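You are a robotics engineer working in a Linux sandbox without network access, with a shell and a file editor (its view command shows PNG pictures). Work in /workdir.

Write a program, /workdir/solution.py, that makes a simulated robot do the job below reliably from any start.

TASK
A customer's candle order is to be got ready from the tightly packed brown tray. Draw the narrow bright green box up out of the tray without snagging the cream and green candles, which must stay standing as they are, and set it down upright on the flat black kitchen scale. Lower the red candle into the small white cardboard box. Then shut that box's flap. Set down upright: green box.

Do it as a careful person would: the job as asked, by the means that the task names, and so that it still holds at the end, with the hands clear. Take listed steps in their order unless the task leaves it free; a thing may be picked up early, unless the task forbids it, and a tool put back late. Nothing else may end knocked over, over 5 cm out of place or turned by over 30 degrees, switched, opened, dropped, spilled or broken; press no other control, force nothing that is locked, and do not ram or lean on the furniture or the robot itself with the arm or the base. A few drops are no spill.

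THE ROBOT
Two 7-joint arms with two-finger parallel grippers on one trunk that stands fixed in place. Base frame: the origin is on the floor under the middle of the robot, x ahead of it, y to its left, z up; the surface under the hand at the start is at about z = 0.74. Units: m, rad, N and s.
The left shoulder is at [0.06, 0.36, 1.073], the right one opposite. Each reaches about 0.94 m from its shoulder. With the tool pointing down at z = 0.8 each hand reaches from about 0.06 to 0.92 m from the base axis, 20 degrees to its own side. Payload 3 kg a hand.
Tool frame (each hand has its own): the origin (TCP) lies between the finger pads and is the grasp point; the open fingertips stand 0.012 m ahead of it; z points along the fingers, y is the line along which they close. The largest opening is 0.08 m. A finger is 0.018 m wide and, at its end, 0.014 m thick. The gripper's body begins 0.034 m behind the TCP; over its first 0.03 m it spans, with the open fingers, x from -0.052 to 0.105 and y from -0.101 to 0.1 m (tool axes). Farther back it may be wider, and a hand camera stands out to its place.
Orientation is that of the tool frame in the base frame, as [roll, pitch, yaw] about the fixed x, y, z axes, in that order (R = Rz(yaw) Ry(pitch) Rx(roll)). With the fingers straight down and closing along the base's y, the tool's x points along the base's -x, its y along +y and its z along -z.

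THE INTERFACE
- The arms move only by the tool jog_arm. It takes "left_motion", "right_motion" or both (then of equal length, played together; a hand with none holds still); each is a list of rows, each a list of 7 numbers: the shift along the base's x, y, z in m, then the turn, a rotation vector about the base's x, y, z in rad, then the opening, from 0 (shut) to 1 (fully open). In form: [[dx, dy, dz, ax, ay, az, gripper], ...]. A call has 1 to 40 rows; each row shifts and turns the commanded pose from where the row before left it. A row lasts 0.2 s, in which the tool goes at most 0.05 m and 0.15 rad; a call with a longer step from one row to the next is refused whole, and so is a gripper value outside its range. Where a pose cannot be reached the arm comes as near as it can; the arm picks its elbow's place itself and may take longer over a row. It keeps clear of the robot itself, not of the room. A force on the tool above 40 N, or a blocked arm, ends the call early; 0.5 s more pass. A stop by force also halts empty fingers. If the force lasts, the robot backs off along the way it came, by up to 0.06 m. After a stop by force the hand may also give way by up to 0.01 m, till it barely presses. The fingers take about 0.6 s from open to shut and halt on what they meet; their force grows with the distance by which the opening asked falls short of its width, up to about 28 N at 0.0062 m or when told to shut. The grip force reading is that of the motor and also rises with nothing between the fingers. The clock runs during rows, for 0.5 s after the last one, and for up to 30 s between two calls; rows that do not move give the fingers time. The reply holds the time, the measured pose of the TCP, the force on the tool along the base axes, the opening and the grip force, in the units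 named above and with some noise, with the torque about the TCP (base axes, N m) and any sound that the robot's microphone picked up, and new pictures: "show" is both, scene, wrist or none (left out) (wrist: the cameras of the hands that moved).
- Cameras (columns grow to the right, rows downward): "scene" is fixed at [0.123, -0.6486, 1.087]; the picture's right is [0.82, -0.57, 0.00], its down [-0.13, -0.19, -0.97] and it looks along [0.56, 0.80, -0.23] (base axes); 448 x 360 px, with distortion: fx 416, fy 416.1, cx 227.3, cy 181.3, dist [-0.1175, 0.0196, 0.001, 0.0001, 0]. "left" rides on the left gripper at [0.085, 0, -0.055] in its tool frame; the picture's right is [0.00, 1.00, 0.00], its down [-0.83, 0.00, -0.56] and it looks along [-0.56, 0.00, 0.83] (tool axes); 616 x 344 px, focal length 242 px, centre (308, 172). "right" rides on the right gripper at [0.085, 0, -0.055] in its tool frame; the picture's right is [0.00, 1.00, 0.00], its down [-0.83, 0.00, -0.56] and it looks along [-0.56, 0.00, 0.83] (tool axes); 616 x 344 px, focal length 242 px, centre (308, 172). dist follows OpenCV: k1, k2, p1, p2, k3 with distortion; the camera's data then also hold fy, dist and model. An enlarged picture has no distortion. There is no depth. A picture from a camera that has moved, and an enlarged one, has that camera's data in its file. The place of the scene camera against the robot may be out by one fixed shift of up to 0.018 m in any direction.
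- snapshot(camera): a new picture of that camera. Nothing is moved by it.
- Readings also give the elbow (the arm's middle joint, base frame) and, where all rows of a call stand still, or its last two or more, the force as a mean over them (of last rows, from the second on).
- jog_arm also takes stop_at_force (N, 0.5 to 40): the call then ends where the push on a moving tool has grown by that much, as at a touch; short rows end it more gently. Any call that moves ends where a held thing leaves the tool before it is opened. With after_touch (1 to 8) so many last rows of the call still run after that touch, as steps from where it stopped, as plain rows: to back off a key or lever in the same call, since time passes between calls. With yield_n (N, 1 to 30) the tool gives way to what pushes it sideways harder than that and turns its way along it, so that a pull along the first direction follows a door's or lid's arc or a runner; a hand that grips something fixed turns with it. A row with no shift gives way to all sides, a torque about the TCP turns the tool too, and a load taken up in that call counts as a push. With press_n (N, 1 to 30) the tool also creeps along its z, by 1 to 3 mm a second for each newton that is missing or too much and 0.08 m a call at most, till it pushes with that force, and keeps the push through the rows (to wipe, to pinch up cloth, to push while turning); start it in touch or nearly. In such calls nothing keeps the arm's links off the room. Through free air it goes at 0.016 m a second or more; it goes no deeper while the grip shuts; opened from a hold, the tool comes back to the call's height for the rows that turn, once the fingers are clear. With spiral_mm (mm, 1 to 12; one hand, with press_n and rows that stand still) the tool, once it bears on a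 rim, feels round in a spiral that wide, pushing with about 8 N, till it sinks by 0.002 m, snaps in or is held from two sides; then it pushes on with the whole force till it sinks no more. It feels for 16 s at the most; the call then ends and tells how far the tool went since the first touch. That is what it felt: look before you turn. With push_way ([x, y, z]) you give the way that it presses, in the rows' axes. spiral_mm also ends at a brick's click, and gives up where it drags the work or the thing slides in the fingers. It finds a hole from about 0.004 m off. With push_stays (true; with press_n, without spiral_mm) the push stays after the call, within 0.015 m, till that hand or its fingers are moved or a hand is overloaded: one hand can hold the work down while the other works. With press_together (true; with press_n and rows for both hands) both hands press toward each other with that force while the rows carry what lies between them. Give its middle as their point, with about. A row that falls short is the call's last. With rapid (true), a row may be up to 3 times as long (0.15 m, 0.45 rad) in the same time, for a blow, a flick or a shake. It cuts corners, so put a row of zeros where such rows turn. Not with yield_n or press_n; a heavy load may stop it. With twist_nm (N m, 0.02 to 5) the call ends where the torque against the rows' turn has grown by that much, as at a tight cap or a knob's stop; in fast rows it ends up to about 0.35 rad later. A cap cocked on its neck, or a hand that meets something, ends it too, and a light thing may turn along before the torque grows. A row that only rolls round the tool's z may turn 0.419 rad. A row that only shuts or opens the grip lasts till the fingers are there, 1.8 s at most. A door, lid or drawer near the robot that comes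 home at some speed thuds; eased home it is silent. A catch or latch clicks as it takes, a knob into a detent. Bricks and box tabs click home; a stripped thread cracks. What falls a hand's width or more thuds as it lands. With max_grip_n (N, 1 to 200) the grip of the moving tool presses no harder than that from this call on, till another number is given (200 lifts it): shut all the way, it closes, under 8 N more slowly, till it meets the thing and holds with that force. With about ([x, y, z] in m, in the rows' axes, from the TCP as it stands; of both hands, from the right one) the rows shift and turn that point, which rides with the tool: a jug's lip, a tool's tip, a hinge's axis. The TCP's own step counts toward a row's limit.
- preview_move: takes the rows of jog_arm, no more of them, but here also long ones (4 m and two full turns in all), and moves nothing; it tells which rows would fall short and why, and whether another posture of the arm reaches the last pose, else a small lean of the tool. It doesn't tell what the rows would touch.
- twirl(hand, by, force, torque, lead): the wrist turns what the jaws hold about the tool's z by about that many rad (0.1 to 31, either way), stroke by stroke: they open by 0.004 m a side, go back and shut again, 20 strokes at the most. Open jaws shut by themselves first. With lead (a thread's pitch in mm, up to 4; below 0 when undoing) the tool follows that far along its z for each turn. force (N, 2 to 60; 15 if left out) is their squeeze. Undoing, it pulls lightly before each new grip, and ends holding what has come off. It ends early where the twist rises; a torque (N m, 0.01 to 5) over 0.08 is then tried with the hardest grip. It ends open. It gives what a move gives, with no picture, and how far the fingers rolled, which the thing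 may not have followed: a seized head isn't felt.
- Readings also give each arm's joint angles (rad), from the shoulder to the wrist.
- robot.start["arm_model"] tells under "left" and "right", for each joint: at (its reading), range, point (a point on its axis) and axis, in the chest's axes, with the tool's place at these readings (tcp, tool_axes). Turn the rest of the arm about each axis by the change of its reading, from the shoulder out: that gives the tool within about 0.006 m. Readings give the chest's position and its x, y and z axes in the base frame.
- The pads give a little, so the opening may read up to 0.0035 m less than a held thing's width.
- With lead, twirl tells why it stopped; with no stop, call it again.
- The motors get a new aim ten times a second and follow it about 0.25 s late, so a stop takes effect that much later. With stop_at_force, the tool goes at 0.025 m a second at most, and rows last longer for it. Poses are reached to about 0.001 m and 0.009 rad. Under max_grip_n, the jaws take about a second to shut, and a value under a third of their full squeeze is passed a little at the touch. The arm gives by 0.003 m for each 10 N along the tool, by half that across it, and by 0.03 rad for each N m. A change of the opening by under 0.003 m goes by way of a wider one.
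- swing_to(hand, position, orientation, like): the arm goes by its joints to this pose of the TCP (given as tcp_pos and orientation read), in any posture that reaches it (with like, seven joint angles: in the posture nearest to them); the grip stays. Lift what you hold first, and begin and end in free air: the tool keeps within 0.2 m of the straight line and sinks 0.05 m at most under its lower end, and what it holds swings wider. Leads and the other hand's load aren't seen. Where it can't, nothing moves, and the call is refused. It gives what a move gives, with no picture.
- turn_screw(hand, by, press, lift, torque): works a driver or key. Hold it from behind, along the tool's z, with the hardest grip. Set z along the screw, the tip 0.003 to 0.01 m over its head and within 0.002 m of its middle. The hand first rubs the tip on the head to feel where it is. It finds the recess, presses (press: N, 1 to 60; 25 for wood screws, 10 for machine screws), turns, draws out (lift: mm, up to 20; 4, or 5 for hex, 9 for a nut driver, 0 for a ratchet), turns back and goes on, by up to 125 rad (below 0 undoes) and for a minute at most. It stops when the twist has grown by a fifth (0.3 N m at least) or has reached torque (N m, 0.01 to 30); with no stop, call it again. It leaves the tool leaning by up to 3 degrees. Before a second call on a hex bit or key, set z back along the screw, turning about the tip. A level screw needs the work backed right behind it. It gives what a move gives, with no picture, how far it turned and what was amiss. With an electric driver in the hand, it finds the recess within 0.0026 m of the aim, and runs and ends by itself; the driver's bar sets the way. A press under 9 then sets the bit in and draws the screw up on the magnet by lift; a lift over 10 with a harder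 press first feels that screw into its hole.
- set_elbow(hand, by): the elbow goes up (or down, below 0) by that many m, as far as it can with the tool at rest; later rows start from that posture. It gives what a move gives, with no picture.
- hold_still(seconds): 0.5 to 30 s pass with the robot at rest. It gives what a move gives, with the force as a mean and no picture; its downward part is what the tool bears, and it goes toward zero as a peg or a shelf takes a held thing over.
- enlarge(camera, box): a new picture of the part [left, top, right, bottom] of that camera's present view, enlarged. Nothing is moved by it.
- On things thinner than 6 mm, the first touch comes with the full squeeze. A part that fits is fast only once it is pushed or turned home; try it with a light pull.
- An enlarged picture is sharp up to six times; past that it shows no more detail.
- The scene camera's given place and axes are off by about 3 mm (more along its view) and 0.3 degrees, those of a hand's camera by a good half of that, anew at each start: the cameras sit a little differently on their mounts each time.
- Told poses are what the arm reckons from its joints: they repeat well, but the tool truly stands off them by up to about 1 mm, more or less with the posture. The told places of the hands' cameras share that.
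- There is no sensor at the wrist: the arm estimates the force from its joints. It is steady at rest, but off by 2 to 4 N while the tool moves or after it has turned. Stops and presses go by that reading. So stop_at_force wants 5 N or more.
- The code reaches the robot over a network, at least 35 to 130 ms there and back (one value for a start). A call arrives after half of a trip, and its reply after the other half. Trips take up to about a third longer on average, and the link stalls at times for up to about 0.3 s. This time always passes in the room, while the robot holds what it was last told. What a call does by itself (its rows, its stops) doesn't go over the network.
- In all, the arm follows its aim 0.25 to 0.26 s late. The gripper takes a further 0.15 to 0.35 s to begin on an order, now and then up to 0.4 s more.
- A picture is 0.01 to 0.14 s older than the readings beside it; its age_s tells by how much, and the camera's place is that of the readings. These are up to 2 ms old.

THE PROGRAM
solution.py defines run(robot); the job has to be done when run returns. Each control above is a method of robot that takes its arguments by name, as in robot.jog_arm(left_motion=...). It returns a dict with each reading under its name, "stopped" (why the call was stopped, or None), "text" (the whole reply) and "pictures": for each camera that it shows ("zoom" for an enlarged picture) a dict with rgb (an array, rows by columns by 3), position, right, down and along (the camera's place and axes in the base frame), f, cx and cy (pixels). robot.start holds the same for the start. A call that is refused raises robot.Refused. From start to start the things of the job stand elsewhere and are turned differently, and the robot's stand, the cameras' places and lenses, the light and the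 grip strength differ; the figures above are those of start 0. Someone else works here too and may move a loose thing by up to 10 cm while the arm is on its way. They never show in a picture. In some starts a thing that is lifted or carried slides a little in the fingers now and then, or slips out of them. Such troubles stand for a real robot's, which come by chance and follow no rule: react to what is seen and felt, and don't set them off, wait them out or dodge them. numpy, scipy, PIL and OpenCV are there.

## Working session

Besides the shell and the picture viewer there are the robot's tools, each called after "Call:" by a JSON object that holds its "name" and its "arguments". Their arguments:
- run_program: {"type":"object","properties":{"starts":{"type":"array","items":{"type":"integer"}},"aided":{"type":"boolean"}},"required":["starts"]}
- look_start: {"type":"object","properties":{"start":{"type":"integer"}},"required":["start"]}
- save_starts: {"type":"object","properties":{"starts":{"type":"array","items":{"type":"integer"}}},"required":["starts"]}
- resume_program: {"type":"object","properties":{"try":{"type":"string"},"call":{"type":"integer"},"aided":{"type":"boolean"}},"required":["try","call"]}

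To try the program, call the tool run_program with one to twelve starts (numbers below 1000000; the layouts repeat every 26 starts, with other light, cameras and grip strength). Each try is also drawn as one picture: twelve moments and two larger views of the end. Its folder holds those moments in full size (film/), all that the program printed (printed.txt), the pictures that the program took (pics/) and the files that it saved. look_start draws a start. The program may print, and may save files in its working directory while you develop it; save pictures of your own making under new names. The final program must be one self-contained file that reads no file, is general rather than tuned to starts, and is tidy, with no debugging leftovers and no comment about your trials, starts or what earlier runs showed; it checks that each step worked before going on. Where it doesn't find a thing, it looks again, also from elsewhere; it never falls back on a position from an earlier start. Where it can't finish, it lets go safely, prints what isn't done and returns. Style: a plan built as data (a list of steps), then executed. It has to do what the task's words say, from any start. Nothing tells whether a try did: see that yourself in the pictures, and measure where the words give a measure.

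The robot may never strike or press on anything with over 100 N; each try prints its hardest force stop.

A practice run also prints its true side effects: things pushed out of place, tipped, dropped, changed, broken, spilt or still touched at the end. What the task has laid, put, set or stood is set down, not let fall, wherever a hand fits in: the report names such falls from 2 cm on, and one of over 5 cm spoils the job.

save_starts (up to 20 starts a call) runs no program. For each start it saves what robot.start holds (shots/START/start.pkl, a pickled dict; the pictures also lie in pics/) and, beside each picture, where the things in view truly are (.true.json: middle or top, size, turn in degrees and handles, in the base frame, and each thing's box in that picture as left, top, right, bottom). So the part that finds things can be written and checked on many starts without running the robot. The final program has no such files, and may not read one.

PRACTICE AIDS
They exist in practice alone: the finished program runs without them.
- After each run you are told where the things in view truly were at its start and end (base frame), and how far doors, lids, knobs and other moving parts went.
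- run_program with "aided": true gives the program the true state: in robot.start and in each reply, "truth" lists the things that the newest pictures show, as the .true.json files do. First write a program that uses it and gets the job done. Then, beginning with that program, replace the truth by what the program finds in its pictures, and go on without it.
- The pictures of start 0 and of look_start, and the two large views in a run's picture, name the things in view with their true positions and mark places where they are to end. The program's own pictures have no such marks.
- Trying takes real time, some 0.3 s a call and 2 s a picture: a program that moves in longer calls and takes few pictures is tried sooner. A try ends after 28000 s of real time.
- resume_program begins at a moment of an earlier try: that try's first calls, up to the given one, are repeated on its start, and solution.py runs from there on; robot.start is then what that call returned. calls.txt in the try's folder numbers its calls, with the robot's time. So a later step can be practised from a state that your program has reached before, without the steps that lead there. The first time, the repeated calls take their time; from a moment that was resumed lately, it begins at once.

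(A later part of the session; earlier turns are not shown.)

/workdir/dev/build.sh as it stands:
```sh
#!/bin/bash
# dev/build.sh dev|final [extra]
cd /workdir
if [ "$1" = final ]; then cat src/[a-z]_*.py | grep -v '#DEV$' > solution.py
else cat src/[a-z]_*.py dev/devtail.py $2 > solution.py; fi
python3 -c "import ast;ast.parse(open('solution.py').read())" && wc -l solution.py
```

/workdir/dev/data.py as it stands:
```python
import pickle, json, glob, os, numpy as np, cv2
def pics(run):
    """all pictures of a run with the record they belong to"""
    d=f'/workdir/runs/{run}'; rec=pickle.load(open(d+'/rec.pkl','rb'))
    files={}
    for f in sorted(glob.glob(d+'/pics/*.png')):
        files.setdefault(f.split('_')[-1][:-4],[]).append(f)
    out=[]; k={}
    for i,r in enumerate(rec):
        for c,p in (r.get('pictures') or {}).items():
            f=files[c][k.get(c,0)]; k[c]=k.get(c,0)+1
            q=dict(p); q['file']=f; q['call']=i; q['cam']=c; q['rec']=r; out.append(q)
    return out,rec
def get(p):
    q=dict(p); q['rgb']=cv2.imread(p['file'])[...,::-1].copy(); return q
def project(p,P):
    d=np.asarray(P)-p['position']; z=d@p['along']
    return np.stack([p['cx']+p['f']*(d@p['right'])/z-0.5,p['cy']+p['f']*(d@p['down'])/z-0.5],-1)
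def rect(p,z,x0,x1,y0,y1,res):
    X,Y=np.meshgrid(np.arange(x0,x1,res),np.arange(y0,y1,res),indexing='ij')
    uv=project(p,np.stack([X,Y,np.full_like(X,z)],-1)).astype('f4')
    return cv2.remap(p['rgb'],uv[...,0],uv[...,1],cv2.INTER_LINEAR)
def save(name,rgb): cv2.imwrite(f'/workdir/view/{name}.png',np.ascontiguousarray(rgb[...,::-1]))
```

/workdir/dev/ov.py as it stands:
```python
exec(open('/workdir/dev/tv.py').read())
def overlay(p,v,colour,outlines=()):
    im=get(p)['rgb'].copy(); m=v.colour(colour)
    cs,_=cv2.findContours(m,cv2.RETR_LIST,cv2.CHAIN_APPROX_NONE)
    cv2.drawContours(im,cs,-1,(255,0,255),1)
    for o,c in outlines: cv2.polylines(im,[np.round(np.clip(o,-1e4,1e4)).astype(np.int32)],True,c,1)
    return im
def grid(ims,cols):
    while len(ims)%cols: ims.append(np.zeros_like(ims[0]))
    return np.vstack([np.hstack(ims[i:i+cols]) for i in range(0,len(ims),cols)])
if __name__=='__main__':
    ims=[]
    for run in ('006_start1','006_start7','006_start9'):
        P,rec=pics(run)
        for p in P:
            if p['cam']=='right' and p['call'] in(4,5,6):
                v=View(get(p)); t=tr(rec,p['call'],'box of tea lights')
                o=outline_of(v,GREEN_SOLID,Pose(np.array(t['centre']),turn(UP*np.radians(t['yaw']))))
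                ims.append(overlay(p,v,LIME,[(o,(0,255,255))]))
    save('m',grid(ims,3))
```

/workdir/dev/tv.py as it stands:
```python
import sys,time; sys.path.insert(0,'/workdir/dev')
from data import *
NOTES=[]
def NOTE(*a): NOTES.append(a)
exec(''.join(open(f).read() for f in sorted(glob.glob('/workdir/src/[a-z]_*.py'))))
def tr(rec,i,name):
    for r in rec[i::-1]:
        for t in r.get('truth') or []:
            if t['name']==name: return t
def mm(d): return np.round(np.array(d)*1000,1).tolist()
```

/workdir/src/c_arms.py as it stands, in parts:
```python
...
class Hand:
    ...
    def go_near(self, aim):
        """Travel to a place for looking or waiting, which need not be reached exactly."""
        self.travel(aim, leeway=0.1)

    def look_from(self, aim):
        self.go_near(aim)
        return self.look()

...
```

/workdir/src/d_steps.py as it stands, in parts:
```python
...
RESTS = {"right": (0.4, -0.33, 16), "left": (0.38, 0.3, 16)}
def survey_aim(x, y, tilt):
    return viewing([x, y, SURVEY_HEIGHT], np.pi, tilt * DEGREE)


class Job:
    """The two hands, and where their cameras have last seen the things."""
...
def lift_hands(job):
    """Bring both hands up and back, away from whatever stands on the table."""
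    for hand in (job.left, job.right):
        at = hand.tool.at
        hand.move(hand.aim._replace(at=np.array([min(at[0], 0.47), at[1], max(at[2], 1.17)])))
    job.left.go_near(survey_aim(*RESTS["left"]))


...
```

```bash
cd /workdir && ls runs | tail -20; ls runs/014_start49; cat runs/014_start49/printed.txt; cat runs/014_start49/log.txt | cut -c1-200 | tail -80
```

```text
009_start35
009_start36
010_start36
011_start11
012_start35
012_start37
012_start38
012_start39
012_start40
012_start41
012_start42
012_start43
013_start44
013_start45
013_start46
013_start47
014_start48
014_start49
014_start50
014_start51
calls.txt
film
film.png
log.txt
pics
printed.txt
rec.pkl
solution.py
FAKE scale [12. 79.  0.]
lift the red candle: the left hand falls short of its aim
backing off: the left hand falls short of its aim
grip the red candle: the left hand falls short of its aim
backing off: the left hand falls short of its aim
FAKE white box [-91.  12.   0.]
lower the red candle into the white box: the white box is no longer where it was
lower the red candle into the white box: the white box is no longer where it was
lower the red candle into the white box: the white box is no longer where it was
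lower the red candle into the white box: the white box is no longer where it was
lower the red candle into the white box: the white box is no longer where it was
not done: lower the red candle into the white box; see that the red candle is in the white box; reach behind the flap; shut the flap; see that the flap is shut; take the hands clear
76 snap  left   
    rectangle 0.443
    sight white box None
    PRINT lower the red candle into the white box: the white box is no longer where it was
77 jog_ 110.2 l [0.4202, 0.1343, 1.0] w0.0591 F[-4.8, -3.8, -3.4]   [('ar candle', ([0.42, 0.134, 0.987], 120.0, 0))]
    STEP lower the red candle into the white box
78 jog_ 115.8 l [0.5954, 0.139, 1.1095] w0.0591 F[-1.6, -0.1, -2.9]   [('ar candle', ([0.587, 0.139, 1.1], -86.0, 45))]
79 snap  left   
    rectangle 0.366
    locate white box None
80 jog_ 120.0 l [0.5788, 0.1002, 1.1371] w0.0591 F[-3.1, -1.4, -3.4]   [('ar candle', ([0.575, 0.1, 1.125], -84.0, 21))]
81 snap  left   
    rectangle 0.600
    flap 74.000 0.452
    flap 76.000 0.646
    locate white box (0.4948 0.1155 0.825 | -171.7)
82 jog_ 124.9 l [0.4775, 0.1131, 0.9784] w0.0591 F[-1.6, -1.8, -4.2]   [('ar candle', ([0.478, 0.113, 0.966], -75.0, 0))]
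83 snap  left   
    rectangle 0.425
    sight white box None
    PRINT lower the red candle into the white box: the white box is no longer where it was
84 jog_ 126.4 l [0.477, 0.113, 1.0005] w0.0591 F[-1.2, 0.7, -4.7]   [('ar candle', ([0.478, 0.113, 0.988], -75.0, 0))]
    STEP lower the red candle into the white box
85 jog_ 128.5 l [0.597, 0.14, 1.1094] w0.0591 F[-2.6, -1.3, -3.5]   [('ar candle', ([0.588, 0.14, 1.1], -85.0, 45))]
86 snap  left   
    rectangle 0.367
    locate white box None
87 jog_ 132.8 l [0.5786, 0.0997, 1.1365] w0.0591 F[-0.6, -2.2, -2.8]   [('ar candle', ([0.575, 0.1, 1.124], -84.0, 21))]
88 snap  left   [('ar candle', ([0.575, 0.099, 1.124], -84.0, 21))]
    rectangle 0.616
    flap 76.000 0.432
    flap 80.000 0.636
    locate white box (0.4948 0.1155 0.825 | -172.1)
89 jog_ 137.8 l [0.4769, 0.1139, 0.9792] w0.0591 F[-1.2, -0.6, -3.6]   [('ar candle', ([0.478, 0.114, 0.966], -76.0, 0))]
90 snap  left   
    rectangle 0.433
    sight white box None
    PRINT lower the red candle into the white box: the white box is no longer where it was
91 jog_ 139.3 l [0.4774, 0.1141, 1.0001] w0.0591 F[-1.1, -2.5, -4.4]   [('ar candle', ([0.478, 0.114, 0.987], -76.0, 0))]
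    STEP lower the red candle into the white box
92 jog_ 141.5 l [0.5968, 0.1401, 1.1101] w0.0591 F[-1.7, -1.7, -2.4]   [('ar candle', ([0.588, 0.14, 1.1], -85.0, 45))]
93 snap  left   
    rectangle 0.366
    locate white box None
94 jog_ 145.3 l [0.5789, 0.1001, 1.136] w0.0591 F[-1.0, -0.9, -2.8]   [('ar candle', ([0.575, 0.1, 1.124], -84.0, 21))]
95 snap  left   
    rectangle 0.636
    flap 74.000 0.425
    flap 76.000 0.627
    locate white box (0.4948 0.1155 0.825 | -172.1)
96 jog_ 150.4 l [0.478, 0.1128, 0.9801] w0.0591 F[-2.1, -2.2, -3.0]   [('ar candle', ([0.479, 0.112, 0.967], -76.0, 1))]
97 snap  left   
    rectangle 0.435
    sight white box None
    PRINT lower the red candle into the white box: the white box is no longer where it was
98 jog_ 151.8 l [0.477, 0.1127, 0.9998] w0.0591 F[-0.7, 0.0, -4.5]   [('ar candle', ([0.478, 0.113, 0.987], -76.0, 0))]
    STEP lower the red candle into the white box
99 jog_ 154.1 l [0.5967, 0.1403, 1.1095] w0.0591 F[0.9, -2.1, -1.9]   [('ar candle', ([0.588, 0.14, 1.1], -85.0, 45))]
100 snap  left   
    rectangle 0.366
    locate white box None
101 jog_ 158.1 l [0.5786, 0.0998, 1.1357] w0.0591 F[-0.3, -2.0, -2.4]   [('ar candle', ([0.575, 0.1, 1.123], -83.0, 21))]
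102 snap  left   
    rectangle 0.637
    flap 76.000 0.449
    flap 76.000 0.610
    locate white box (0.4948 0.1155 0.825 | -172.1)
103 jog_ 163.2 l [0.4776, 0.1137, 0.9797] w0.0591 F[-1.3, -0.3, -4.3]   [('ar candle', ([0.478, 0.113, 0.967], -75.0, 0))]
104 snap  left   [('ar candle', ([0.479, 0.113, 0.966], -75.0, 0))]
    rectangle 0.449
    sight white box None
    PRINT lower the red candle into the white box: the white box is no longer where it was
105 jog_ 164.7 l [0.4773, 0.1134, 1.0001] w0.0591 F[-2.4, -0.9, -3.1]   [('ar candle', ([0.478, 0.113, 0.987], -75.0, 0))]
106 jog_ 168.3 l [0.7321, 0.0251, 1.0003] w0.0591 F[0.1, -0.5, -4.6]   [('ar candle', ([0.733, 0.025, 0.987], -65.0, 0))]
107 jog_ 176.9 l [0.7327, 0.0253, 0.8038] w0.0591 F[-0.6, -1.5, -0.3]   [('ar candle', ([0.734, 0.025, 0.791], -65.0, 0))]
108 jog_ 178.4 l [0.7329, 0.025, 0.7919] w0.0591 F[-0.8, 2.0, -1.0] stopped in row 5 (left hand): the force on the tool changed by as much  [('ar candle', ([0.734, 0.025, 0.779], -65.0, 0))]
    touch True 8.994
109 jog_ 180.5 l [0.7329, 0.025, 0.7919] w0.0669 F[-0.7, 1.4, -1.3]   
110 jog_ 184.9 l [0.7327, 0.025, 1.0006] w0.0669 F[-0.3, 0.1, 0.2]   
    PRINT not done: lower the red candle into the white box; see that the red candle is in the white box; reach behind the flap; shut the flap; see that the flap is shut; take the hands clear
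```

```bash
cd /workdir && cat runs/013_start47/printed.txt; cat runs/013_start47/log.txt | cut -c1-200 | tail -60; cat dev/devtail.py; cat dev/t6.py
```

```text
FAKE scale 0 [0.017 0.094 0.   ]
FAKE green box 1 [-0.024 -0.088  0.   ]
grip the green box: the green box has been moved
set the green box upright on the scale: the scale has been moved
FAKE red candle 1 [-0.018 -0.089  0.   ]
grip the red candle: the red candle has been moved
DROP at row 1 of 25
lower the red candle into the white box: the red candle has slipped out of the fingers
see that the red candle is in the white box: the red candle is not in the white box
grip the red candle: the hand touched something beside the red candle
FAKE white box 4 [-0.064  0.005  0.   ]
lower the red candle into the white box: the white box is no longer where it was
lower the red candle into the white box: the white box is no longer where it was
lower the red candle into the white box: the white box is no longer where it was
lower the red candle into the white box: the white box is no longer where it was
not done: lower the red candle into the white box; see that the red candle is in the white box; reach behind the flap; shut the flap; see that the flap is shut; take the hands clear
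    rectangle 0.293
    sight white box None
    PRINT lower the red candle into the white box: the white box is no longer where it was
117 jog_ 185.6 l [0.4599, 0.0682, 0.9998] w0.0588 F[1.0, 0.3, -4.4]   [('ar candle', ([0.455, 0.068, 0.975], -109.0, 11))]
    STEP lower the red candle into the white box
118 jog_ 187.8 l [0.5964, 0.1405, 1.1097] w0.0588 F[-0.7, -1.6, -2.0]   [('ar candle', ([0.576, 0.14, 1.095], -106.0, 55))]
119 snap  left   
    rectangle 0.286
    locate white box None
120 jog_ 192.0 l [0.5793, 0.1004, 1.1368] w0.0588 F[-0.7, -1.2, -4.0]   [('ar candle', ([0.567, 0.1, 1.115], -114.0, 31))]
121 snap  left   
    rectangle 0.269
    locate white box None
122 jog_ 197.2 l [0.5057, 0.2593, 1.1093] w0.0588 F[-2.1, -2.1, -3.3]   [('ar candle', ([0.485, 0.259, 1.094], -106.0, 55))]
123 snap  left   
    rectangle 0.306
    locate white box None
124 jog_ 201.9 l [0.6557, 0.0499, 1.115] w0.0588 F[-0.2, 0.3, -3.6]   [('ar candle', ([0.637, 0.05, 1.098], -108.0, 49))]
125 snap  left   
    rectangle 0.465
    flap 70.000 0.164
    flap 82.000 0.634
    locate white box (0.4772 0.0711 0.825 | -172.1)
126 jog_ 207.8 l [0.4603, 0.0688, 0.9909] w0.0588 F[1.1, -0.4, -4.4]   [('ar candle', ([0.456, 0.068, 0.966], -108.0, 10))]
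127 snap  left   
    rectangle 0.292
    sight white box None
    PRINT lower the red candle into the white box: the white box is no longer where it was
128 jog_ 209.1 l [0.4607, 0.0686, 1.0005] w0.0588 F[0.6, 0.1, -5.2]   [('ar candle', ([0.457, 0.068, 0.975], -108.0, 10))]
    STEP lower the red candle into the white box
129 jog_ 211.4 l [0.5953, 0.1399, 1.1095] w0.0588 F[-0.5, -0.5, -2.7]   [('ar candle', ([0.575, 0.14, 1.095], -106.0, 55))]
130 snap  left   
    rectangle 0.248
    locate white box None
131 jog_ 215.2 l [0.5793, 0.0999, 1.1359] w0.0588 F[1.2, -0.8, -4.5]   [('ar candle', ([0.567, 0.1, 1.114], -113.0, 31))]
132 snap  left   
    rectangle 0.263
    locate white box None
133 jog_ 219.7 l [0.5061, 0.2604, 1.1104] w0.0588 F[-0.6, -2.4, -2.3]   [('ar candle', ([0.486, 0.26, 1.095], -106.0, 55))]
134 snap  left   
    rectangle 0.296
    locate white box None
135 jog_ 224.5 l [0.6551, 0.05, 1.1147] w0.0588 F[-0.1, -1.7, -3.7]   [('ar candle', ([0.636, 0.05, 1.098], -108.0, 50))]
136 snap  left   
    rectangle 0.481
    flap 74.000 0.162
    flap 82.000 0.640
    locate white box (0.4766 0.0715 0.825 | -172.1)
137 jog_ 229.9 l [0.4603, 0.0697, 0.9924] w0.0588 F[1.1, -1.3, -4.4]   [('ar candle', ([0.456, 0.069, 0.967], -108.0, 11))]
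138 snap  left   
    rectangle 0.293
    sight white box None
    PRINT lower the red candle into the white box: the white box is no longer where it was
139 jog_ 231.2 l [0.4599, 0.0696, 1.0] w0.0588 F[1.3, -1.0, -5.3]   [('ar candle', ([0.456, 0.069, 0.975], -108.0, 11))]
140 jog_ 234.3 l [0.6845, -0.0016, 0.9993] w0.0588 F[0.6, 0.2, -4.0]   [('ar candle', ([0.681, -0.002, 0.974], -110.0, 11))]
141 jog_ 243.0 l [0.6842, -0.0026, 0.8089] w0.0588 F[0.0, -1.9, -1.5] stopped in row 40 (left hand): the force on the tool changed by as muc  [('ar candle', ([0.68, -0.003, 0.784], -111.0, 11))]
    touch True 13.457
142 jog_ 244.9 l [0.6843, -0.0018, 0.8087] w0.0669 F[0.9, -0.7, 0.1]   [('ar candle', ([0.677, -0.002, 0.779], -111.0, 0))]
143 jog_ 248.9 l [0.6841, -0.002, 1.0007] w0.0669 F[0.3, 0.2, -0.6]   
    PRINT not done: lower the red candle into the white box; see that the red candle is in the white box; reach behind the flap; shut the flap; see that the flap is shut; take the hands clear

# ---- development harness
import pickle, builtins
_LOG = None
def _fmt(a):
    if isinstance(a, Spot): return "(%.4f %.4f %.3f | %s)" % (*a.at, "-" if a.yaw is None else "%.1f" % (a.yaw / DEGREE))
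    if isinstance(a, np.ndarray): return str(np.round(a, 1).tolist())
    if isinstance(a, (float, np.floating)): return "%.3f" % a
    return str(a)
def NOTE(*a):
    if _LOG: builtins.print("   ", *map(_fmt, a), file=_LOG.f, flush=True)
class Log:
    def __init__(s,robot):
        s.robot=robot; s.start=robot.start; s.Refused=robot.Refused; s.known={}; s.rec=[]; s.n=0; s.f=open('log.txt','w'); s.note(robot.start,'start',{})
    def note(s,r,name,k):
        line=[]
        for t in r.get('truth') or []:
            if t['name'] in('box of tea lights','red pillar candle','kitchen scale','small white box','small white box front flap'):
                old=s.known.get(t['name'])
                key=lambda q:tuple(x for x in (q['centre'],q.get('yaw'),q.get('tilt'),q.get('now')) if x is not None)
                if old is None or key(old)!=key(t): line.append((t['name'][-9:],key(t)))
                s.known[t['name']]=t
        heard=[l for l in r['text'].split('\n') if 'heard' in l]
        h='left' if 'left_motion' in k else 'right' if 'right_motion' in k else None
        d='%s %s w%.4f F%s'%(h[0],r[h+'_tcp_pos'],r[h+'_opening'],r[h+'_wrist_force']) if h else k.get('camera','')
        builtins.print(s.n,name[:4],r.get('time',''),d,(r.get('stopped') or '')[:70],heard or '',line or '',file=s.f,flush=True)
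        s.rec.append({k:(v if k!='pictures' else {c:{kk:vv for kk,vv in p.items() if kk!='rgb'} for c,p in v.items()}) for k,v in r.items() if k!='text'})
    def __getattr__(s,name):
        fn=getattr(s.robot,name)
        def call(**k):
            r=fn(**k); s.n+=1; s.note(r,name,k); return r
        return call
def print(*a):
    builtins.print(*a); NOTE("PRINT", *a)
_run = run
def run(robot):
    global _LOG
    _LOG = Log(robot)
    try: _run(_LOG)
    finally: pickle.dump(_LOG.rec, open('rec.pkl','wb'))
__name__='x'; exec(open('/workdir/dev/ov.py').read())
run=sys.argv[1]; want=[tuple(a.split(':')) for a in sys.argv[2:]]
P,rec=pics(run); ims=[]
for cam,c in want:
    for p in P:
        if (p['cam'],p['call'])==(cam,int(c)):
            im=get(p)['rgb'].copy(); cv2.putText(im,f"{cam} {c}",(5,20),0,0.6,(255,255,0),2); ims.append(im)
save('m',grid(ims,3))
```

```bash
cd /workdir && cat dev/ov.py; cat dev/t14.py; python3 dev/t6.py 014_start49 left:76 left:79 left:81 left:83 && cp view/m.png view/m1.png && python3 dev/t6.py 013_start47 left:119 left:121 left:123 left:125 left:127
```

```text
exec(open('/workdir/dev/tv.py').read())
def overlay(p,v,colour,outlines=()):
    im=get(p)['rgb'].copy(); m=v.colour(colour)
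    cs,_=cv2.findContours(m,cv2.RETR_LIST,cv2.CHAIN_APPROX_NONE)
    cv2.drawContours(im,cs,-1,(255,0,255),1)
    for o,c in outlines: cv2.polylines(im,[np.round(np.clip(o,-1e4,1e4)).astype(np.int32)],True,c,1)
    return im
def grid(ims,cols):
    while len(ims)%cols: ims.append(np.zeros_like(ims[0]))
    return np.vstack([np.hstack(ims[i:i+cols]) for i in range(0,len(ims),cols)])
if __name__=='__main__':
    ims=[]
    for run in ('006_start1','006_start7','006_start9'):
        P,rec=pics(run)
        for p in P:
            if p['cam']=='right' and p['call'] in(4,5,6):
                v=View(get(p)); t=tr(rec,p['call'],'box of tea lights')
                o=outline_of(v,GREEN_SOLID,Pose(np.array(t['centre']),turn(UP*np.radians(t['yaw']))))
                ims.append(overlay(p,v,LIME,[(o,(0,255,255))]))
    save('m',grid(ims,3))
exec(open('/workdir/dev/tv.py').read())
import re,collections
from multiprocessing import Pool
N={'scale':('kitchen scale',find_scale),'green box':('box of tea lights',find_green_box),'red candle':('red pillar candle',find_red_candle),'white box':('small white box',find_white_box)}
want=sys.argv[1].split(',')
def one(d):
    out=[]
    P,rec=pics(os.path.basename(d)); call=0; known={}
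    for l in open(d+'/log.txt'):
        w=l.split()
        if w[0].isdigit(): call=int(w[0])
        elif w[0]=='STEP': step=' '.join(w[1:]); k=0
        elif w[0] in('sight','locate','check'):
            m=re.match(r'\s*(\w+) (.*?) (\((.*)\)|None)',l); name=m[2] if w[0]!='check' else 'green box'; k+=1
            if w[0]=='locate': known[name]=None
            if name in want:
                p=[p for p in P if p['call']==call][0]; NOTES.clear(); t0=time.process_time()
                s=N[name][1](View(get(p)),known); dt=time.process_time()-t0
                q=[n[1] for n in NOTES if n[0] in('solid','rectangle')][-1]
                t=tr(rec,call,N[name][0]) or tr(rec,len(rec)-1,N[name][0])
                if t is None: e=[0,0];ey=0
                elif s: e=(s.at[:2]-t['centre'][:2])*1000; ey=0 if s.yaw is None else wrapped(s.yaw/DEGREE-t['yaw'],90)
                else: e=[np.nan]*2; ey=np.nan
                out.append(((step[:22],k,name),(q,*e,ey,dt,d.split('/')[-1]+':%d'%call)))
            if m[4]:
                v=m[4].split(); known[name]=Spot(np.array(v[:3],float),None if v[4]=='-' else float(v[4])*DEGREE)
    return out
ds=[d for pre in sys.argv[2:] for d in sorted(glob.glob(f'/workdir/runs/{pre}_*'))]
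cv2.setNumThreads(1)
T=collections.defaultdict(list)
with Pool(4) as pool:
    for o in pool.map(one,ds):
        for k,v in o: T[k].append(v)
for key,v in T.items():
    a=np.array([x[:5] for x in v])
    print('%-22s %d %-10s n%d q %.2f..%.2f (worst %s) ex %.0f..%.0f ey %.0f..%.0f yaw %.1f..%.1f t %.1f'%(*key,len(a),a[:,0].min(),a[:,0].max(),v[a[:,0].argmin()][5],*[f(a[:,i]) for i in(1,2,3) for f in(np.nanmin,np.nanmax)],a[:,4].max()), 'MISS' if np.isnan(a).any() else '')
```

View /workdir/view/m1.png

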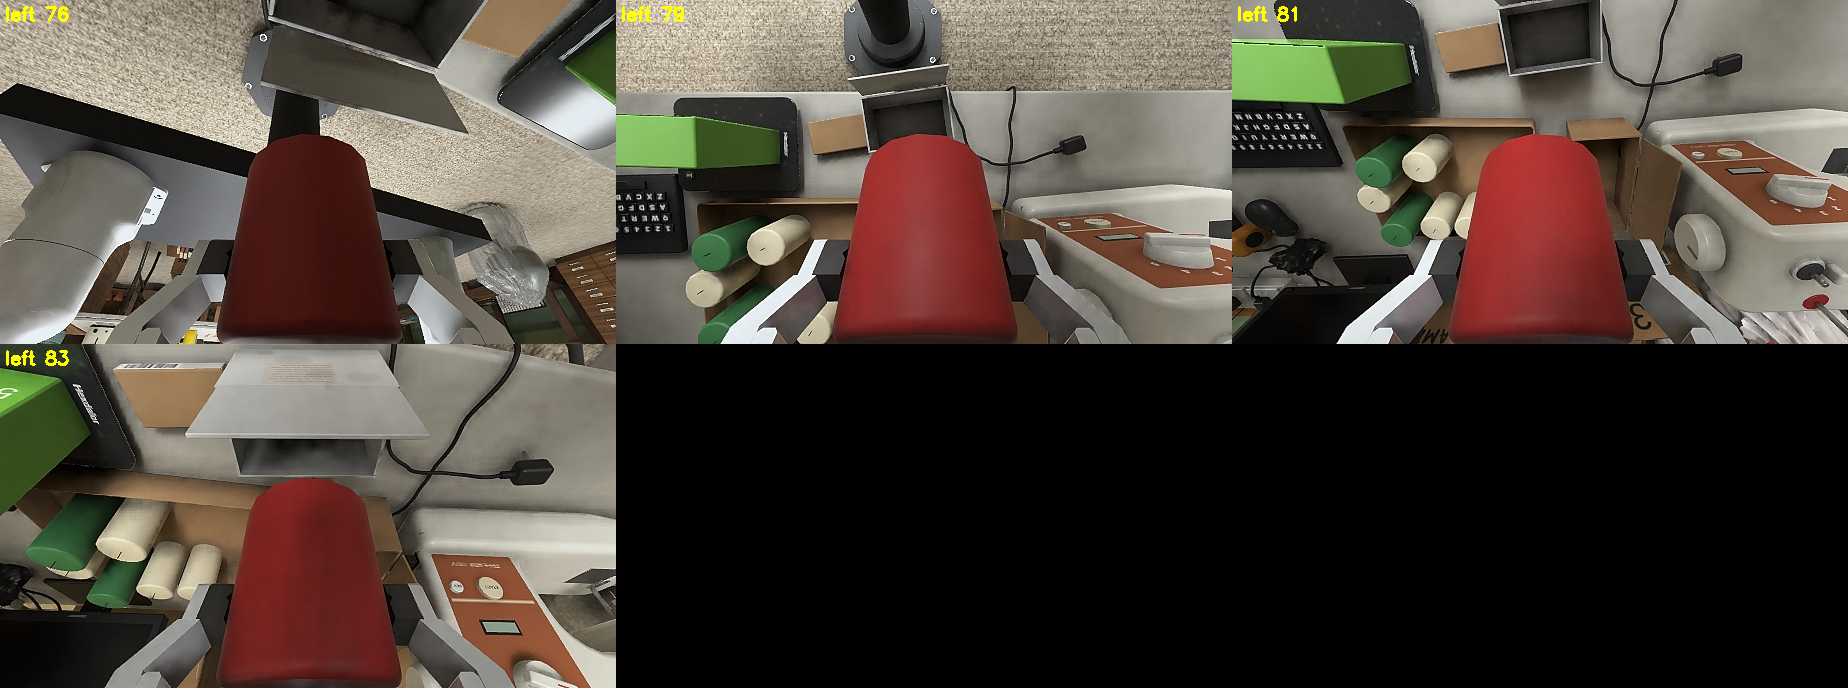

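View /workdir/view/m.png

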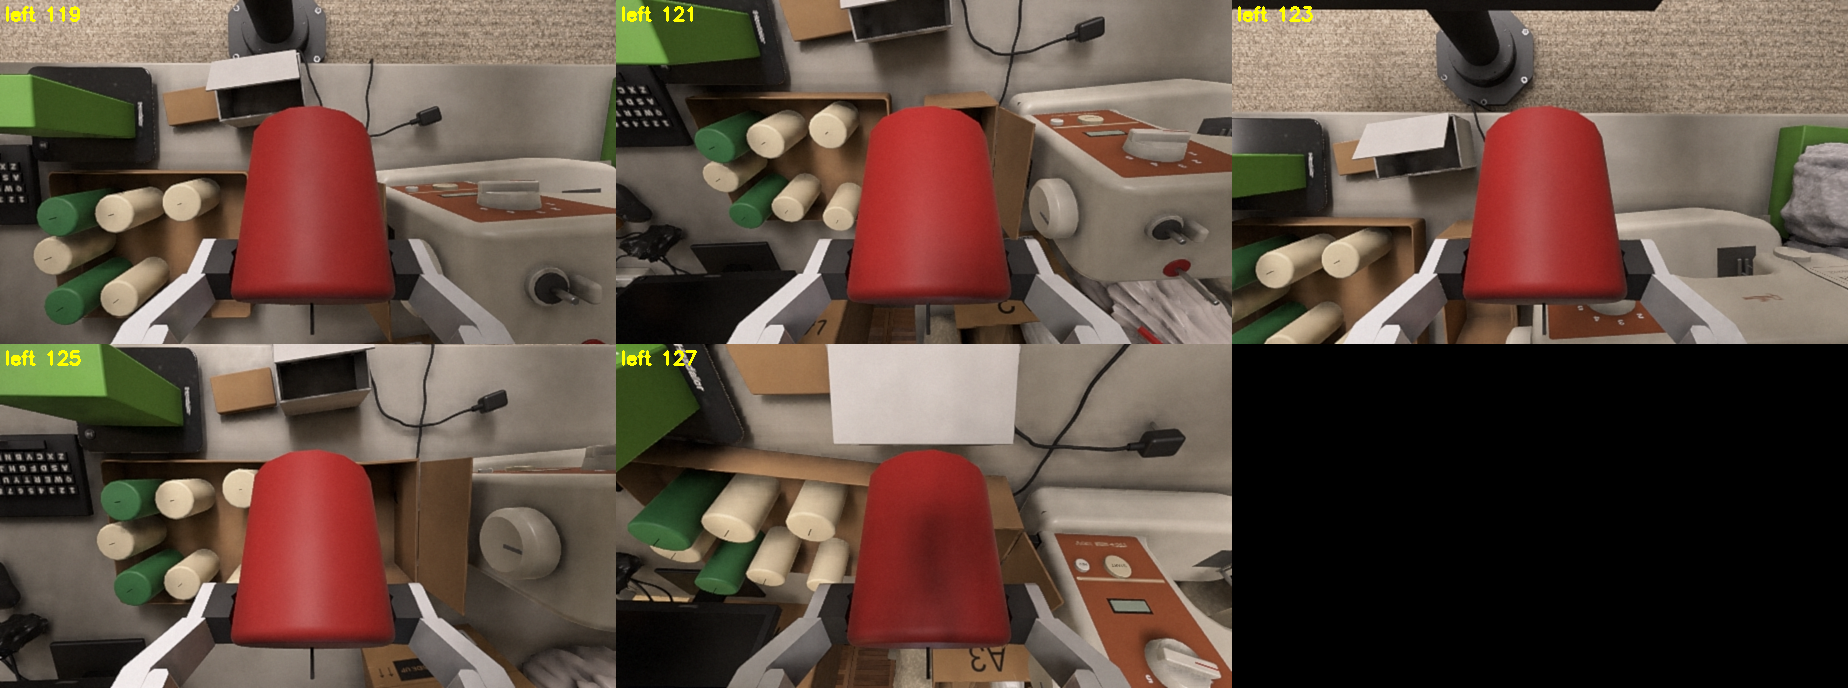

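```bash
cd /workdir && grep -n "flap'" runs/013_start47/log.txt | cut -c1-220 | head; cat dev/tv.py; cat > dev/gridlook.py <<'EOF'

def _run(robot):
    job = Job(robot)
    lift_hands(job)
    job.right.go_near(survey_aim(*RESTS["right"]))
    k = 0
    for x in (0.37, 0.43, 0.49, 0.55, 0.61, 0.68):
        for y in (0.02, 0.12, 0.24)[::(-1) ** k]:
            job.left.look_from(survey_aim(x, y, 4))
        k += 1
EOF
dev/build.sh dev dev/gridlook.py
```

```text
1:0 star 0.0    [('ea lights', ([0.71, -0.14, 0.826], -90.0, 0)), ('hen scale', ([0.48, -0.25, 0.749], 0.0, 0)), ('ar candle', ([0.71, -0.015, 0.779], -90.0, 0)), ('ront flap', ([0.4, 0.059, 0.864], 92.0))]
221:104 jog_ 157.9 l [0.3819, 0.0695, 0.9054] w0.0591 F[2.1, -1.5, -0.5]   [('ar candle', ([0.387, 0.071, 0.881], 89.0, 11)), ('ront flap', ([0.432, 0.063, 0.853], 38.9)), ('white box', ([0.449, 0.066, 0.782], -82.0, 0))
import sys,time; sys.path.insert(0,'/workdir/dev')
from data import *
NOTES=[]
def NOTE(*a): NOTES.append(a)
exec(''.join(open(f).read() for f in sorted(glob.glob('/workdir/src/[a-z]_*.py'))))
def tr(rec,i,name):
    for r in rec[i::-1]:
        for t in r.get('truth') or []:
            if t['name']==name: return t
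def mm(d): return np.round(np.array(d)*1000,1).tolist()
1041 solution.py
```

Call:
{"name": "run_program", "arguments": {"starts": [30,31,33,38], "aided": true}}

```text
start 30: the program crashed; ended at 34 s after 37 calls; force stops 0; side effects: none; picture: runs/015_start30/film.png
truly, at the start (base frame, m): box of tea lights middle [0.76, -0.04, 0.826], turned -90.0 degrees; kitchen scale middle [0.53, -0.15, 0.749], turned 0.0 degrees; red pillar candle middle [0.76, 0.085, 0.779], turned -90.0 degrees; small white box inside top [0.495, 0.165, 0.743], turned -82.0 degrees; small white box front flap middle [0.45, 0.159, 0.864], turned to 92.0 degrees (shut 0.0, open 150.0); cream pillar candle middle [0.692, 0.01, 0.789], turned -90.0 degrees; cream pillar candle middle [0.849, 0.106, 0.789], turned -12.0 degrees; sewing machine stitch dial middle [0.637, 0.423, 0.98], turned to 0.0 degrees (shut 0.0, open 144.0); sewing machine winder spindle middle [0.69, 0.404, 1.046], turned to -0.0 degrees (shut 0.0, open 360.0); sewing machine bobbin winder middle [0.69, 0.412, 1.043], slid to 0.0 (shut 0.0, open 0.012); sewing machine hand wheel middle [0.715, 0.341, 0.98], turned to -0.0 degrees (shut 0.0, open 360.0); sewing machine reverse button middle [0.647, 0.381, 0.875], slid to -0.0 (shut 0.0, open 0.003); sewing machine start and stop button middle [0.644, 0.426, 0.875], slid to -0.0 (shut 0.0, open 0.003); green pillar candle middle [0.692, -0.124, 0.799], turned -90.0 degrees; cream pillar candle middle [0.692, -0.057, 0.789], turned -90.0 degrees; small brown carton left flap middle [0.727, 0.325, 0.885], turned to 100.1 degrees (shut 0.0, open 150.0)
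truly, at the end (base frame, m): box of tea lights middle [0.76, -0.04, 0.826], turned -90.0 degrees; kitchen scale middle [0.53, -0.15, 0.749], turned 0.0 degrees; red pillar candle middle [0.76, 0.085, 0.779], turned -90.0 degrees; small white box inside top [0.495, 0.165, 0.743], turned -82.0 degrees; small white box front flap middle [0.45, 0.159, 0.864], turned to 92.0 degrees (shut 0.0, open 150.0); cream pillar candle middle [0.692, 0.01, 0.789], turned -90.0 degrees; cream pillar candle middle [0.849, 0.106, 0.789], turned -12.0 degrees; sewing machine hand wheel middle [0.715, 0.341, 0.98], turned to -0.0 degrees (shut 0.0, open 360.0); sewing machine winder spindle middle [0.69, 0.404, 1.046], turned to -0.0 degrees (shut 0.0, open 360.0); sewing machine bobbin winder middle [0.69, 0.412, 1.043], slid to 0.0 (shut 0.0, open 0.012); sewing machine stitch dial middle [0.637, 0.423, 0.98], turned to 0.0 degrees (shut 0.0, open 144.0); small brown carton left flap middle [0.727, 0.325, 0.885], turned to 100.1 degrees (shut 0.0, open 150.0); sewing machine reverse button middle [0.647, 0.381, 0.875], slid to -0.0 (shut 0.0, open 0.003); sewing machine power switch middle [0.672, 0.345, 0.825], slid to 0.0 (shut 0.0, open 0.014); sewing machine start and stop button middle [0.644, 0.426, 0.875], slid to -0.0 (shut 0.0, open 0.003); small brown carton middle [0.732, 0.261, 0.79], turned -86.0 degrees
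truly, parts that move: small white box front flap turns from 0 (shut) to 150 (open) degrees: 92 at the start, 92 to 92 on the way, 92 at the end; sewing machine stitch dial turns from 0 (shut) to 144 (open) degrees: 0 at the start, 0 to 0 on the way, 0 at the end; sewing machine winder spindle turns from 0 (shut) to 360 (open) degrees: -0 at the start, -0 to -0 on the way, -0 at the end; sewing machine bobbin winder slides from 0 (shut) to 12 (open) mm: 0 at the start, 0 to 0 on the way, 0 at the end; sewing machine hand wheel turns from 0 (shut) to 360 (open) degrees: -0 at the start, -0 to -0 on the way, -0 at the end; sewing machine reverse button slides from 0 (shut) to 3 (open) mm: -0 at the start, -0 to -0 on the way, -0 at the end; sewing machine start and stop button slides from 0 (shut) to 3 (open) mm: -0 at the start, -0 to -0 on the way, -0 at the end; small brown carton left flap turns from 0 (shut) to 150 (open) degrees: 100.1 at the start, 100.1 to 100.1 on the way, 100.1 at the end
Traceback (most recent call last):
  File "solution.py", line 1030, in run
    try: _run(_LOG)
         ~~~~^^^^^^
  File "solution.py", line 1040, in _run
    job.left.look_from(survey_aim(x, y, 4))
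    ~~~~~~~~~~~~~~~~~~^^^^^^^^^^^^^^^^^^^^^
  File "solution.py", line 561, in look_from
    self.go_near(aim)
    ~~~~~~~~~~~~^^^^^
  File "solution.py", line 558, in go_near
    self.travel(aim, leeway=0.1)
    ~~~~~~~~~~~^^^^^^^^^^^^^^^^^
  File "solution.py", line 554, in travel
    self.move(*(raised(end, max(level - end.at[2], 0.0)) for end in (now, aim)), aim, **manner)
    ~~~~~~~~~^^^^^^^^^^^^^^^^^^^^^^^^^^^^^^^^^^^^^^^^^^^^^^^^^^^^^^^^^^^^^^^^^^^^^^^^^^^^^^^^^^
  File "solution.py", line 548, in move
    raise Setback(f"the {self.side} hand falls short of its aim")
<run_path>.Setback: the left hand falls short of its aim

start 31: the program crashed; ended at 34 s after 37 calls; force stops 0; side effects: none; picture: runs/015_start31/film.png
truly, at the start (base frame, m): box of tea lights middle [0.71, -0.04, 0.826], turned -90.0 degrees; kitchen scale middle [0.48, -0.15, 0.749], turned 0.0 degrees; red pillar candle middle [0.71, 0.085, 0.779], turned -90.0 degrees; small white box inside top [0.445, 0.165, 0.743], turned -82.0 degrees; small white box front flap middle [0.4, 0.159, 0.864], turned to 92.0 degrees (shut 0.0, open 150.0); cream pillar candle middle [0.632, 0.058, 0.789], turned -77.0 degrees; cream pillar candle middle [0.798, 0.05, 0.789], turned 130.0 degrees; sewing machine stitch dial middle [0.587, 0.423, 0.98], turned to 0.0 degrees (shut 0.0, open 144.0); sewing machine winder spindle middle [0.64, 0.404, 1.046], turned to -0.0 degrees (shut 0.0, open 360.0); sewing machine bobbin winder middle [0.64, 0.412, 1.043], slid to 0.0 (shut 0.0, open 0.012); sewing machine hand wheel middle [0.665, 0.341, 0.98], turned to -0.0 degrees (shut 0.0, open 360.0); sewing machine reverse button middle [0.597, 0.381, 0.875], slid to -0.0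 (shut 0.0, open 0.003); green pillar candle middle [0.642, -0.124, 0.799], turned -90.0 degrees; sewing machine start and stop button middle [0.594, 0.426, 0.875], slid to -0.0 (shut 0.0, open 0.003); cream pillar candle middle [0.642, -0.057, 0.789], turned -90.0 degrees; kitchen scale tare button middle [0.535, -0.236, 0.759], slid to -0.0 (shut 0.0, open 0.002)
truly, at the end (base frame, m): box of tea lights middle [0.71, -0.04, 0.826], turned -90.0 degrees; kitchen scale middle [0.48, -0.15, 0.749], turned 0.0 degrees; red pillar candle middle [0.71, 0.085, 0.779], turned -90.0 degrees; small white box inside top [0.445, 0.165, 0.743], turned -82.0 degrees; small white box front flap middle [0.4, 0.159, 0.864], turned to 92.0 degrees (shut 0.0, open 150.0); cream pillar candle middle [0.632, 0.058, 0.789], turned -77.0 degrees; cream pillar candle middle [0.798, 0.05, 0.789], turned 130.0 degrees; sewing machine hand wheel middle [0.665, 0.341, 0.98], turned to -0.0 degrees (shut 0.0, open 360.0); sewing machine winder spindle middle [0.64, 0.404, 1.046], turned to -0.0 degrees (shut 0.0, open 360.0); sewing machine bobbin winder middle [0.64, 0.412, 1.043], slid to 0.0 (shut 0.0, open 0.012); small brown carton left flap middle [0.677, 0.325, 0.885], turned to 100.1 degrees (shut 0.0, open 150.0); sewing machine stitch dial middle [0.587, 0.423, 0.98], turned to 0.0 degrees (shut 0.0, open 144.0); small brown carton middle [0.682, 0.261, 0.79], turned -86.0 degrees; sewing machine middle [0.644, 0.546, 0.908], turned -86.0 degrees; keyboard space bar middle [0.553, -0.373, 0.759], slid to -0.0 (shut 0.0, open 0.003); keyboard C key middle [0.573, -0.33, 0.759], slid to -0.0 (shut 0.0, open 0.003)
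truly, parts that move: small white box front flap turns from 0 (shut) to 150 (open) degrees: 92 at the start, 92 to 92 on the way, 92 at the end; sewing machine stitch dial turns from 0 (shut) to 144 (open) degrees: 0 at the start, 0 to 0 on the way, 0 at the end; sewing machine winder spindle turns from 0 (shut) to 360 (open) degrees: -0 at the start, -0 to -0 on the way, -0 at the end; sewing machine bobbin winder slides from 0 (shut) to 12 (open) mm: 0 at the start, 0 to 0 on the way, 0 at the end; sewing machine hand wheel turns from 0 (shut) to 360 (open) degrees: -0 at the start, -0 to -0 on the way, -0 at the end; sewing machine reverse button slides from 0 (shut) to 3 (open) mm: -0 at the start, -0 to -0 on the way, -0 at the end; sewing machine start and stop button slides from 0 (shut) to 3 (open) mm: -0 at the start, -0 to -0 on the way, -0 at the end; kitchen scale tare button slides from 0 (shut) to 2 (open) mm: -0 at the start, -0 to -0 on the way, -0 at the end
Traceback (most recent call last):
  File "solution.py", line 1030, in run
    try: _run(_LOG)
         ~~~~^^^^^^
  File "solution.py", line 1040, in _run
    job.left.look_from(survey_aim(x, y, 4))
    ~~~~~~~~~~~~~~~~~~^^^^^^^^^^^^^^^^^^^^^
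  File "solution.py", line 561, in look_from
    self.go_near(aim)
    ~~~~~~~~~~~~^^^^^
  File "solution.py", line 558, in go_near
    self.travel(aim, leeway=0.1)
    ~~~~~~~~~~~^^^^^^^^^^^^^^^^^
  File "solution.py", line 554, in travel
    self.move(*(raised(end, max(level - end.at[2], 0.0)) for end in (now, aim)), aim, **manner)
    ~~~~~~~~~^^^^^^^^^^^^^^^^^^^^^^^^^^^^^^^^^^^^^^^^^^^^^^^^^^^^^^^^^^^^^^^^^^^^^^^^^^^^^^^^^^
  File "solution.py", line 548, in move
    raise Setback(f"the {self.side} hand falls short of its aim")
<run_path>.Setback: the left hand falls short of its aim

start 33: the program crashed; ended at 35 s after 37 calls; force stops 0; side effects: none; picture: runs/015_start33/film.png
truly, at the start (base frame, m): box of tea lights middle [0.76, -0.04, 0.826], turned -90.0 degrees; kitchen scale middle [0.53, -0.15, 0.749], turned 0.0 degrees; red pillar candle middle [0.76, 0.085, 0.779], turned -90.0 degrees; small white box inside top [0.495, 0.165, 0.743], turned -82.0 degrees; small white box front flap middle [0.45, 0.159, 0.864], turned to 92.0 degrees (shut 0.0, open 150.0); cream pillar candle middle [0.846, 0.104, 0.789], turned 33.0 degrees; cream pillar candle middle [0.828, 0.01, 0.789], turned -90.0 degrees; sewing machine stitch dial middle [0.637, 0.423, 0.98], turned to 0.0 degrees (shut 0.0, open 144.0); sewing machine winder spindle middle [0.69, 0.404, 1.046], turned to -0.0 degrees (shut 0.0, open 360.0); sewing machine bobbin winder middle [0.69, 0.412, 1.043], slid to 0.0 (shut 0.0, open 0.012); sewing machine hand wheel middle [0.715, 0.341, 0.98], turned to -0.0 degrees (shut 0.0, open 360.0); sewing machine reverse button middle [0.647, 0.381, 0.875], slid to -0.0 (shut 0.0, open 0.003); sewing machine start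 and stop button middle [0.644, 0.426, 0.875], slid to -0.0 (shut 0.0, open 0.003); small brown carton left flap middle [0.727, 0.325, 0.885], turned to 100.1 degrees (shut 0.0, open 150.0); sewing machine power switch middle [0.672, 0.345, 0.825], slid to 0.0 (shut 0.0, open 0.014); sewing machine middle [0.694, 0.546, 0.908], turned -86.0 degrees
truly, at the end (base frame, m): box of tea lights middle [0.76, -0.04, 0.826], turned -90.0 degrees; kitchen scale middle [0.53, -0.15, 0.749], turned 0.0 degrees; red pillar candle middle [0.76, 0.085, 0.779], turned -90.0 degrees; small white box inside top [0.495, 0.165, 0.743], turned -82.0 degrees; small white box front flap middle [0.45, 0.159, 0.864], turned to 92.0 degrees (shut 0.0, open 150.0); cream pillar candle middle [0.846, 0.104, 0.789], turned 33.0 degrees; cream pillar candle middle [0.828, 0.01, 0.789], turned -90.0 degrees; sewing machine hand wheel middle [0.715, 0.341, 0.98], turned to -0.0 degrees (shut 0.0, open 360.0); sewing machine winder spindle middle [0.69, 0.404, 1.046], turned to -0.0 degrees (shut 0.0, open 360.0); sewing machine bobbin winder middle [0.69, 0.412, 1.043], slid to 0.0 (shut 0.0, open 0.012); sewing machine stitch dial middle [0.637, 0.423, 0.98], turned to 0.0 degrees (shut 0.0, open 144.0); small brown carton left flap middle [0.727, 0.325, 0.885], turned to 100.1 degrees (shut 0.0, open 150.0); sewing machine reverse button middle [0.647, 0.381, 0.875], slid to -0.0 (shut 0.0, open 0.003); sewing machine start and stop button middle [0.644, 0.426, 0.875], slid to -0.0 (shut 0.0, open 0.003); small brown carton middle [0.731, 0.261, 0.79], turned -86.0 degrees; sewing machine middle [0.694, 0.546, 0.908], turned -86.0 degrees
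truly, parts that move: small white box front flap turns from 0 (shut) to 150 (open) degrees: 92 at the start, 92 to 92 on the way, 92 at the end; sewing machine stitch dial turns from 0 (shut) to 144 (open) degrees: 0 at the start, 0 to 0 on the way, 0 at the end; sewing machine winder spindle turns from 0 (shut) to 360 (open) degrees: -0 at the start, -0 to -0 on the way, -0 at the end; sewing machine bobbin winder slides from 0 (shut) to 12 (open) mm: 0 at the start, 0 to 0 on the way, 0 at the end; sewing machine hand wheel turns from 0 (shut) to 360 (open) degrees: -0 at the start, -0 to -0 on the way, -0 at the end; sewing machine reverse button slides from 0 (shut) to 3 (open) mm: -0 at the start, -0 to -0 on the way, -0 at the end; sewing machine start and stop button slides from 0 (shut) to 3 (open) mm: -0 at the start, -0 to -0 on the way, -0 at the end; small brown carton left flap turns from 0 (shut) to 150 (open) degrees: 100.1 at the start, 100.1 to 100.1 on the way, 100.1 at the end
Traceback (most recent call last):
  File "solution.py", line 1030, in run
    try: _run(_LOG)
         ~~~~^^^^^^
  File "solution.py", line 1040, in _run
    job.left.look_from(survey_aim(x, y, 4))
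    ~~~~~~~~~~~~~~~~~~^^^^^^^^^^^^^^^^^^^^^
  File "solution.py", line 561, in look_from
    self.go_near(aim)
    ~~~~~~~~~~~~^^^^^
  File "solution.py", line 558, in go_near
    self.travel(aim, leeway=0.1)
    ~~~~~~~~~~~^^^^^^^^^^^^^^^^^
  File "solution.py", line 554, in travel
    self.move(*(raised(end, max(level - end.at[2], 0.0)) for end in (now, aim)), aim, **manner)
    ~~~~~~~~~^^^^^^^^^^^^^^^^^^^^^^^^^^^^^^^^^^^^^^^^^^^^^^^^^^^^^^^^^^^^^^^^^^^^^^^^^^^^^^^^^^
  File "solution.py", line 548, in move
    raise Setback(f"the {self.side} hand falls short of its aim")
<run_path>.Setback: the left hand falls short of its aim

start 38: the program crashed; ended at 31 s after 37 calls; force stops 0; side effects: none; picture: runs/015_start38/film.png
truly, at the start (base frame, m): box of tea lights middle [0.71, -0.04, 0.826], turned -90.0 degrees; kitchen scale middle [0.48, -0.15, 0.749], turned 0.0 degrees; red pillar candle middle [0.71, 0.085, 0.779], turned -90.0 degrees; small white box inside top [0.445, 0.165, 0.743], turned -82.0 degrees; small white box front flap middle [0.4, 0.159, 0.864], turned to 92.0 degrees (shut 0.0, open 150.0); cream pillar candle middle [0.624, 0.023, 0.789], turned -73.0 degrees; cream pillar candle middle [0.802, 0.037, 0.789], turned 179.0 degrees; sewing machine winder spindle middle [0.64, 0.404, 1.046], turned to -0.0 degrees (shut 0.0, open 360.0); sewing machine bobbin winder middle [0.64, 0.412, 1.043], slid to 0.0 (shut 0.0, open 0.012); sewing machine stitch dial middle [0.587, 0.423, 0.98], turned to 0.0 degrees (shut 0.0, open 144.0); sewing machine hand wheel middle [0.665, 0.341, 0.98], turned to -0.0 degrees (shut 0.0, open 360.0); sewing machine reverse button middle [0.597, 0.381, 0.875], slid to -0.0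 (shut 0.0, open 0.003); small brown carton left flap middle [0.677, 0.325, 0.885], turned to 100.1 degrees (shut 0.0, open 150.0); sewing machine start and stop button middle [0.594, 0.426, 0.875], slid to -0.0 (shut 0.0, open 0.003); green pillar candle middle [0.642, -0.124, 0.799], turned -90.0 degrees; sewing machine power switch middle [0.622, 0.345, 0.825], slid to 0.0 (shut 0.0, open 0.014)
truly, at the end (base frame, m): box of tea lights middle [0.71, -0.04, 0.826], turned -90.0 degrees; kitchen scale middle [0.48, -0.15, 0.749], turned 0.0 degrees; red pillar candle middle [0.71, 0.085, 0.779], turned -90.0 degrees; small white box inside top [0.445, 0.165, 0.743], turned -82.0 degrees; small white box front flap middle [0.4, 0.159, 0.864], turned to 92.0 degrees (shut 0.0, open 150.0); cream pillar candle middle [0.624, 0.023, 0.789], turned -73.0 degrees; cream pillar candle middle [0.802, 0.037, 0.789], turned 179.0 degrees; sewing machine hand wheel middle [0.665, 0.341, 0.98], turned to -0.0 degrees (shut 0.0, open 360.0); sewing machine winder spindle middle [0.64, 0.404, 1.046], turned to -0.0 degrees (shut 0.0, open 360.0); sewing machine bobbin winder middle [0.64, 0.412, 1.043], slid to 0.0 (shut 0.0, open 0.012); small brown carton left flap middle [0.677, 0.325, 0.885], turned to 100.1 degrees (shut 0.0, open 150.0); sewing machine stitch dial middle [0.587, 0.423, 0.98], turned to 0.0 degrees (shut 0.0, open 144.0); sewing machine reverse button middle [0.597, 0.381, 0.875], slid to -0.0 (shut 0.0, open 0.003); sewing machine start and stop button middle [0.594, 0.426, 0.875], slid to -0.0 (shut 0.0, open 0.003); small brown carton middle [0.682, 0.261, 0.79], turned -86.0 degrees; sewing machine middle [0.644, 0.546, 0.908], turned -86.0 degrees
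truly, parts that move: small white box front flap turns from 0 (shut) to 150 (open) degrees: 92 at the start, 92 to 92 on the way, 92 at the end; sewing machine winder spindle turns from 0 (shut) to 360 (open) degrees: -0 at the start, -0 to -0 on the way, -0 at the end; sewing machine bobbin winder slides from 0 (shut) to 12 (open) mm: 0 at the start, 0 to 0 on the way, 0 at the end; sewing machine stitch dial turns from 0 (shut) to 144 (open) degrees: 0 at the start, 0 to 0 on the way, 0 at the end; sewing machine hand wheel turns from 0 (shut) to 360 (open) degrees: -0 at the start, -0 to -0 on the way, -0 at the end; sewing machine reverse button slides from 0 (shut) to 3 (open) mm: -0 at the start, -0 to -0 on the way, -0 at the end; small brown carton left flap turns from 0 (shut) to 150 (open) degrees: 100.1 at the start, 100.1 to 100.1 on the way, 100.1 at the end; sewing machine start and stop button slides from 0 (shut) to 3 (open) mm: -0 at the start, -0 to -0 on the way, -0 at the end
Traceback (most recent call last):
  File "solution.py", line 1030, in run
    try: _run(_LOG)
         ~~~~^^^^^^
  File "solution.py", line 1040, in _run
    job.left.look_from(survey_aim(x, y, 4))
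    ~~~~~~~~~~~~~~~~~~^^^^^^^^^^^^^^^^^^^^^
  File "solution.py", line 561, in look_from
    self.go_near(aim)
    ~~~~~~~~~~~~^^^^^
  File "solution.py", line 558, in go_near
    self.travel(aim, leeway=0.1)
    ~~~~~~~~~~~^^^^^^^^^^^^^^^^^
  File "solution.py", line 554, in travel
    self.move(*(raised(end, max(level - end.at[2], 0.0)) for end in (now, aim)), aim, **manner)
    ~~~~~~~~~^^^^^^^^^^^^^^^^^^^^^^^^^^^^^^^^^^^^^^^^^^^^^^^^^^^^^^^^^^^^^^^^^^^^^^^^^^^^^^^^^^
  File "solution.py", line 548, in move
    raise Setback(f"the {self.side} hand falls short of its aim")
<run_path>.Setback: the left hand falls short of its aim
```

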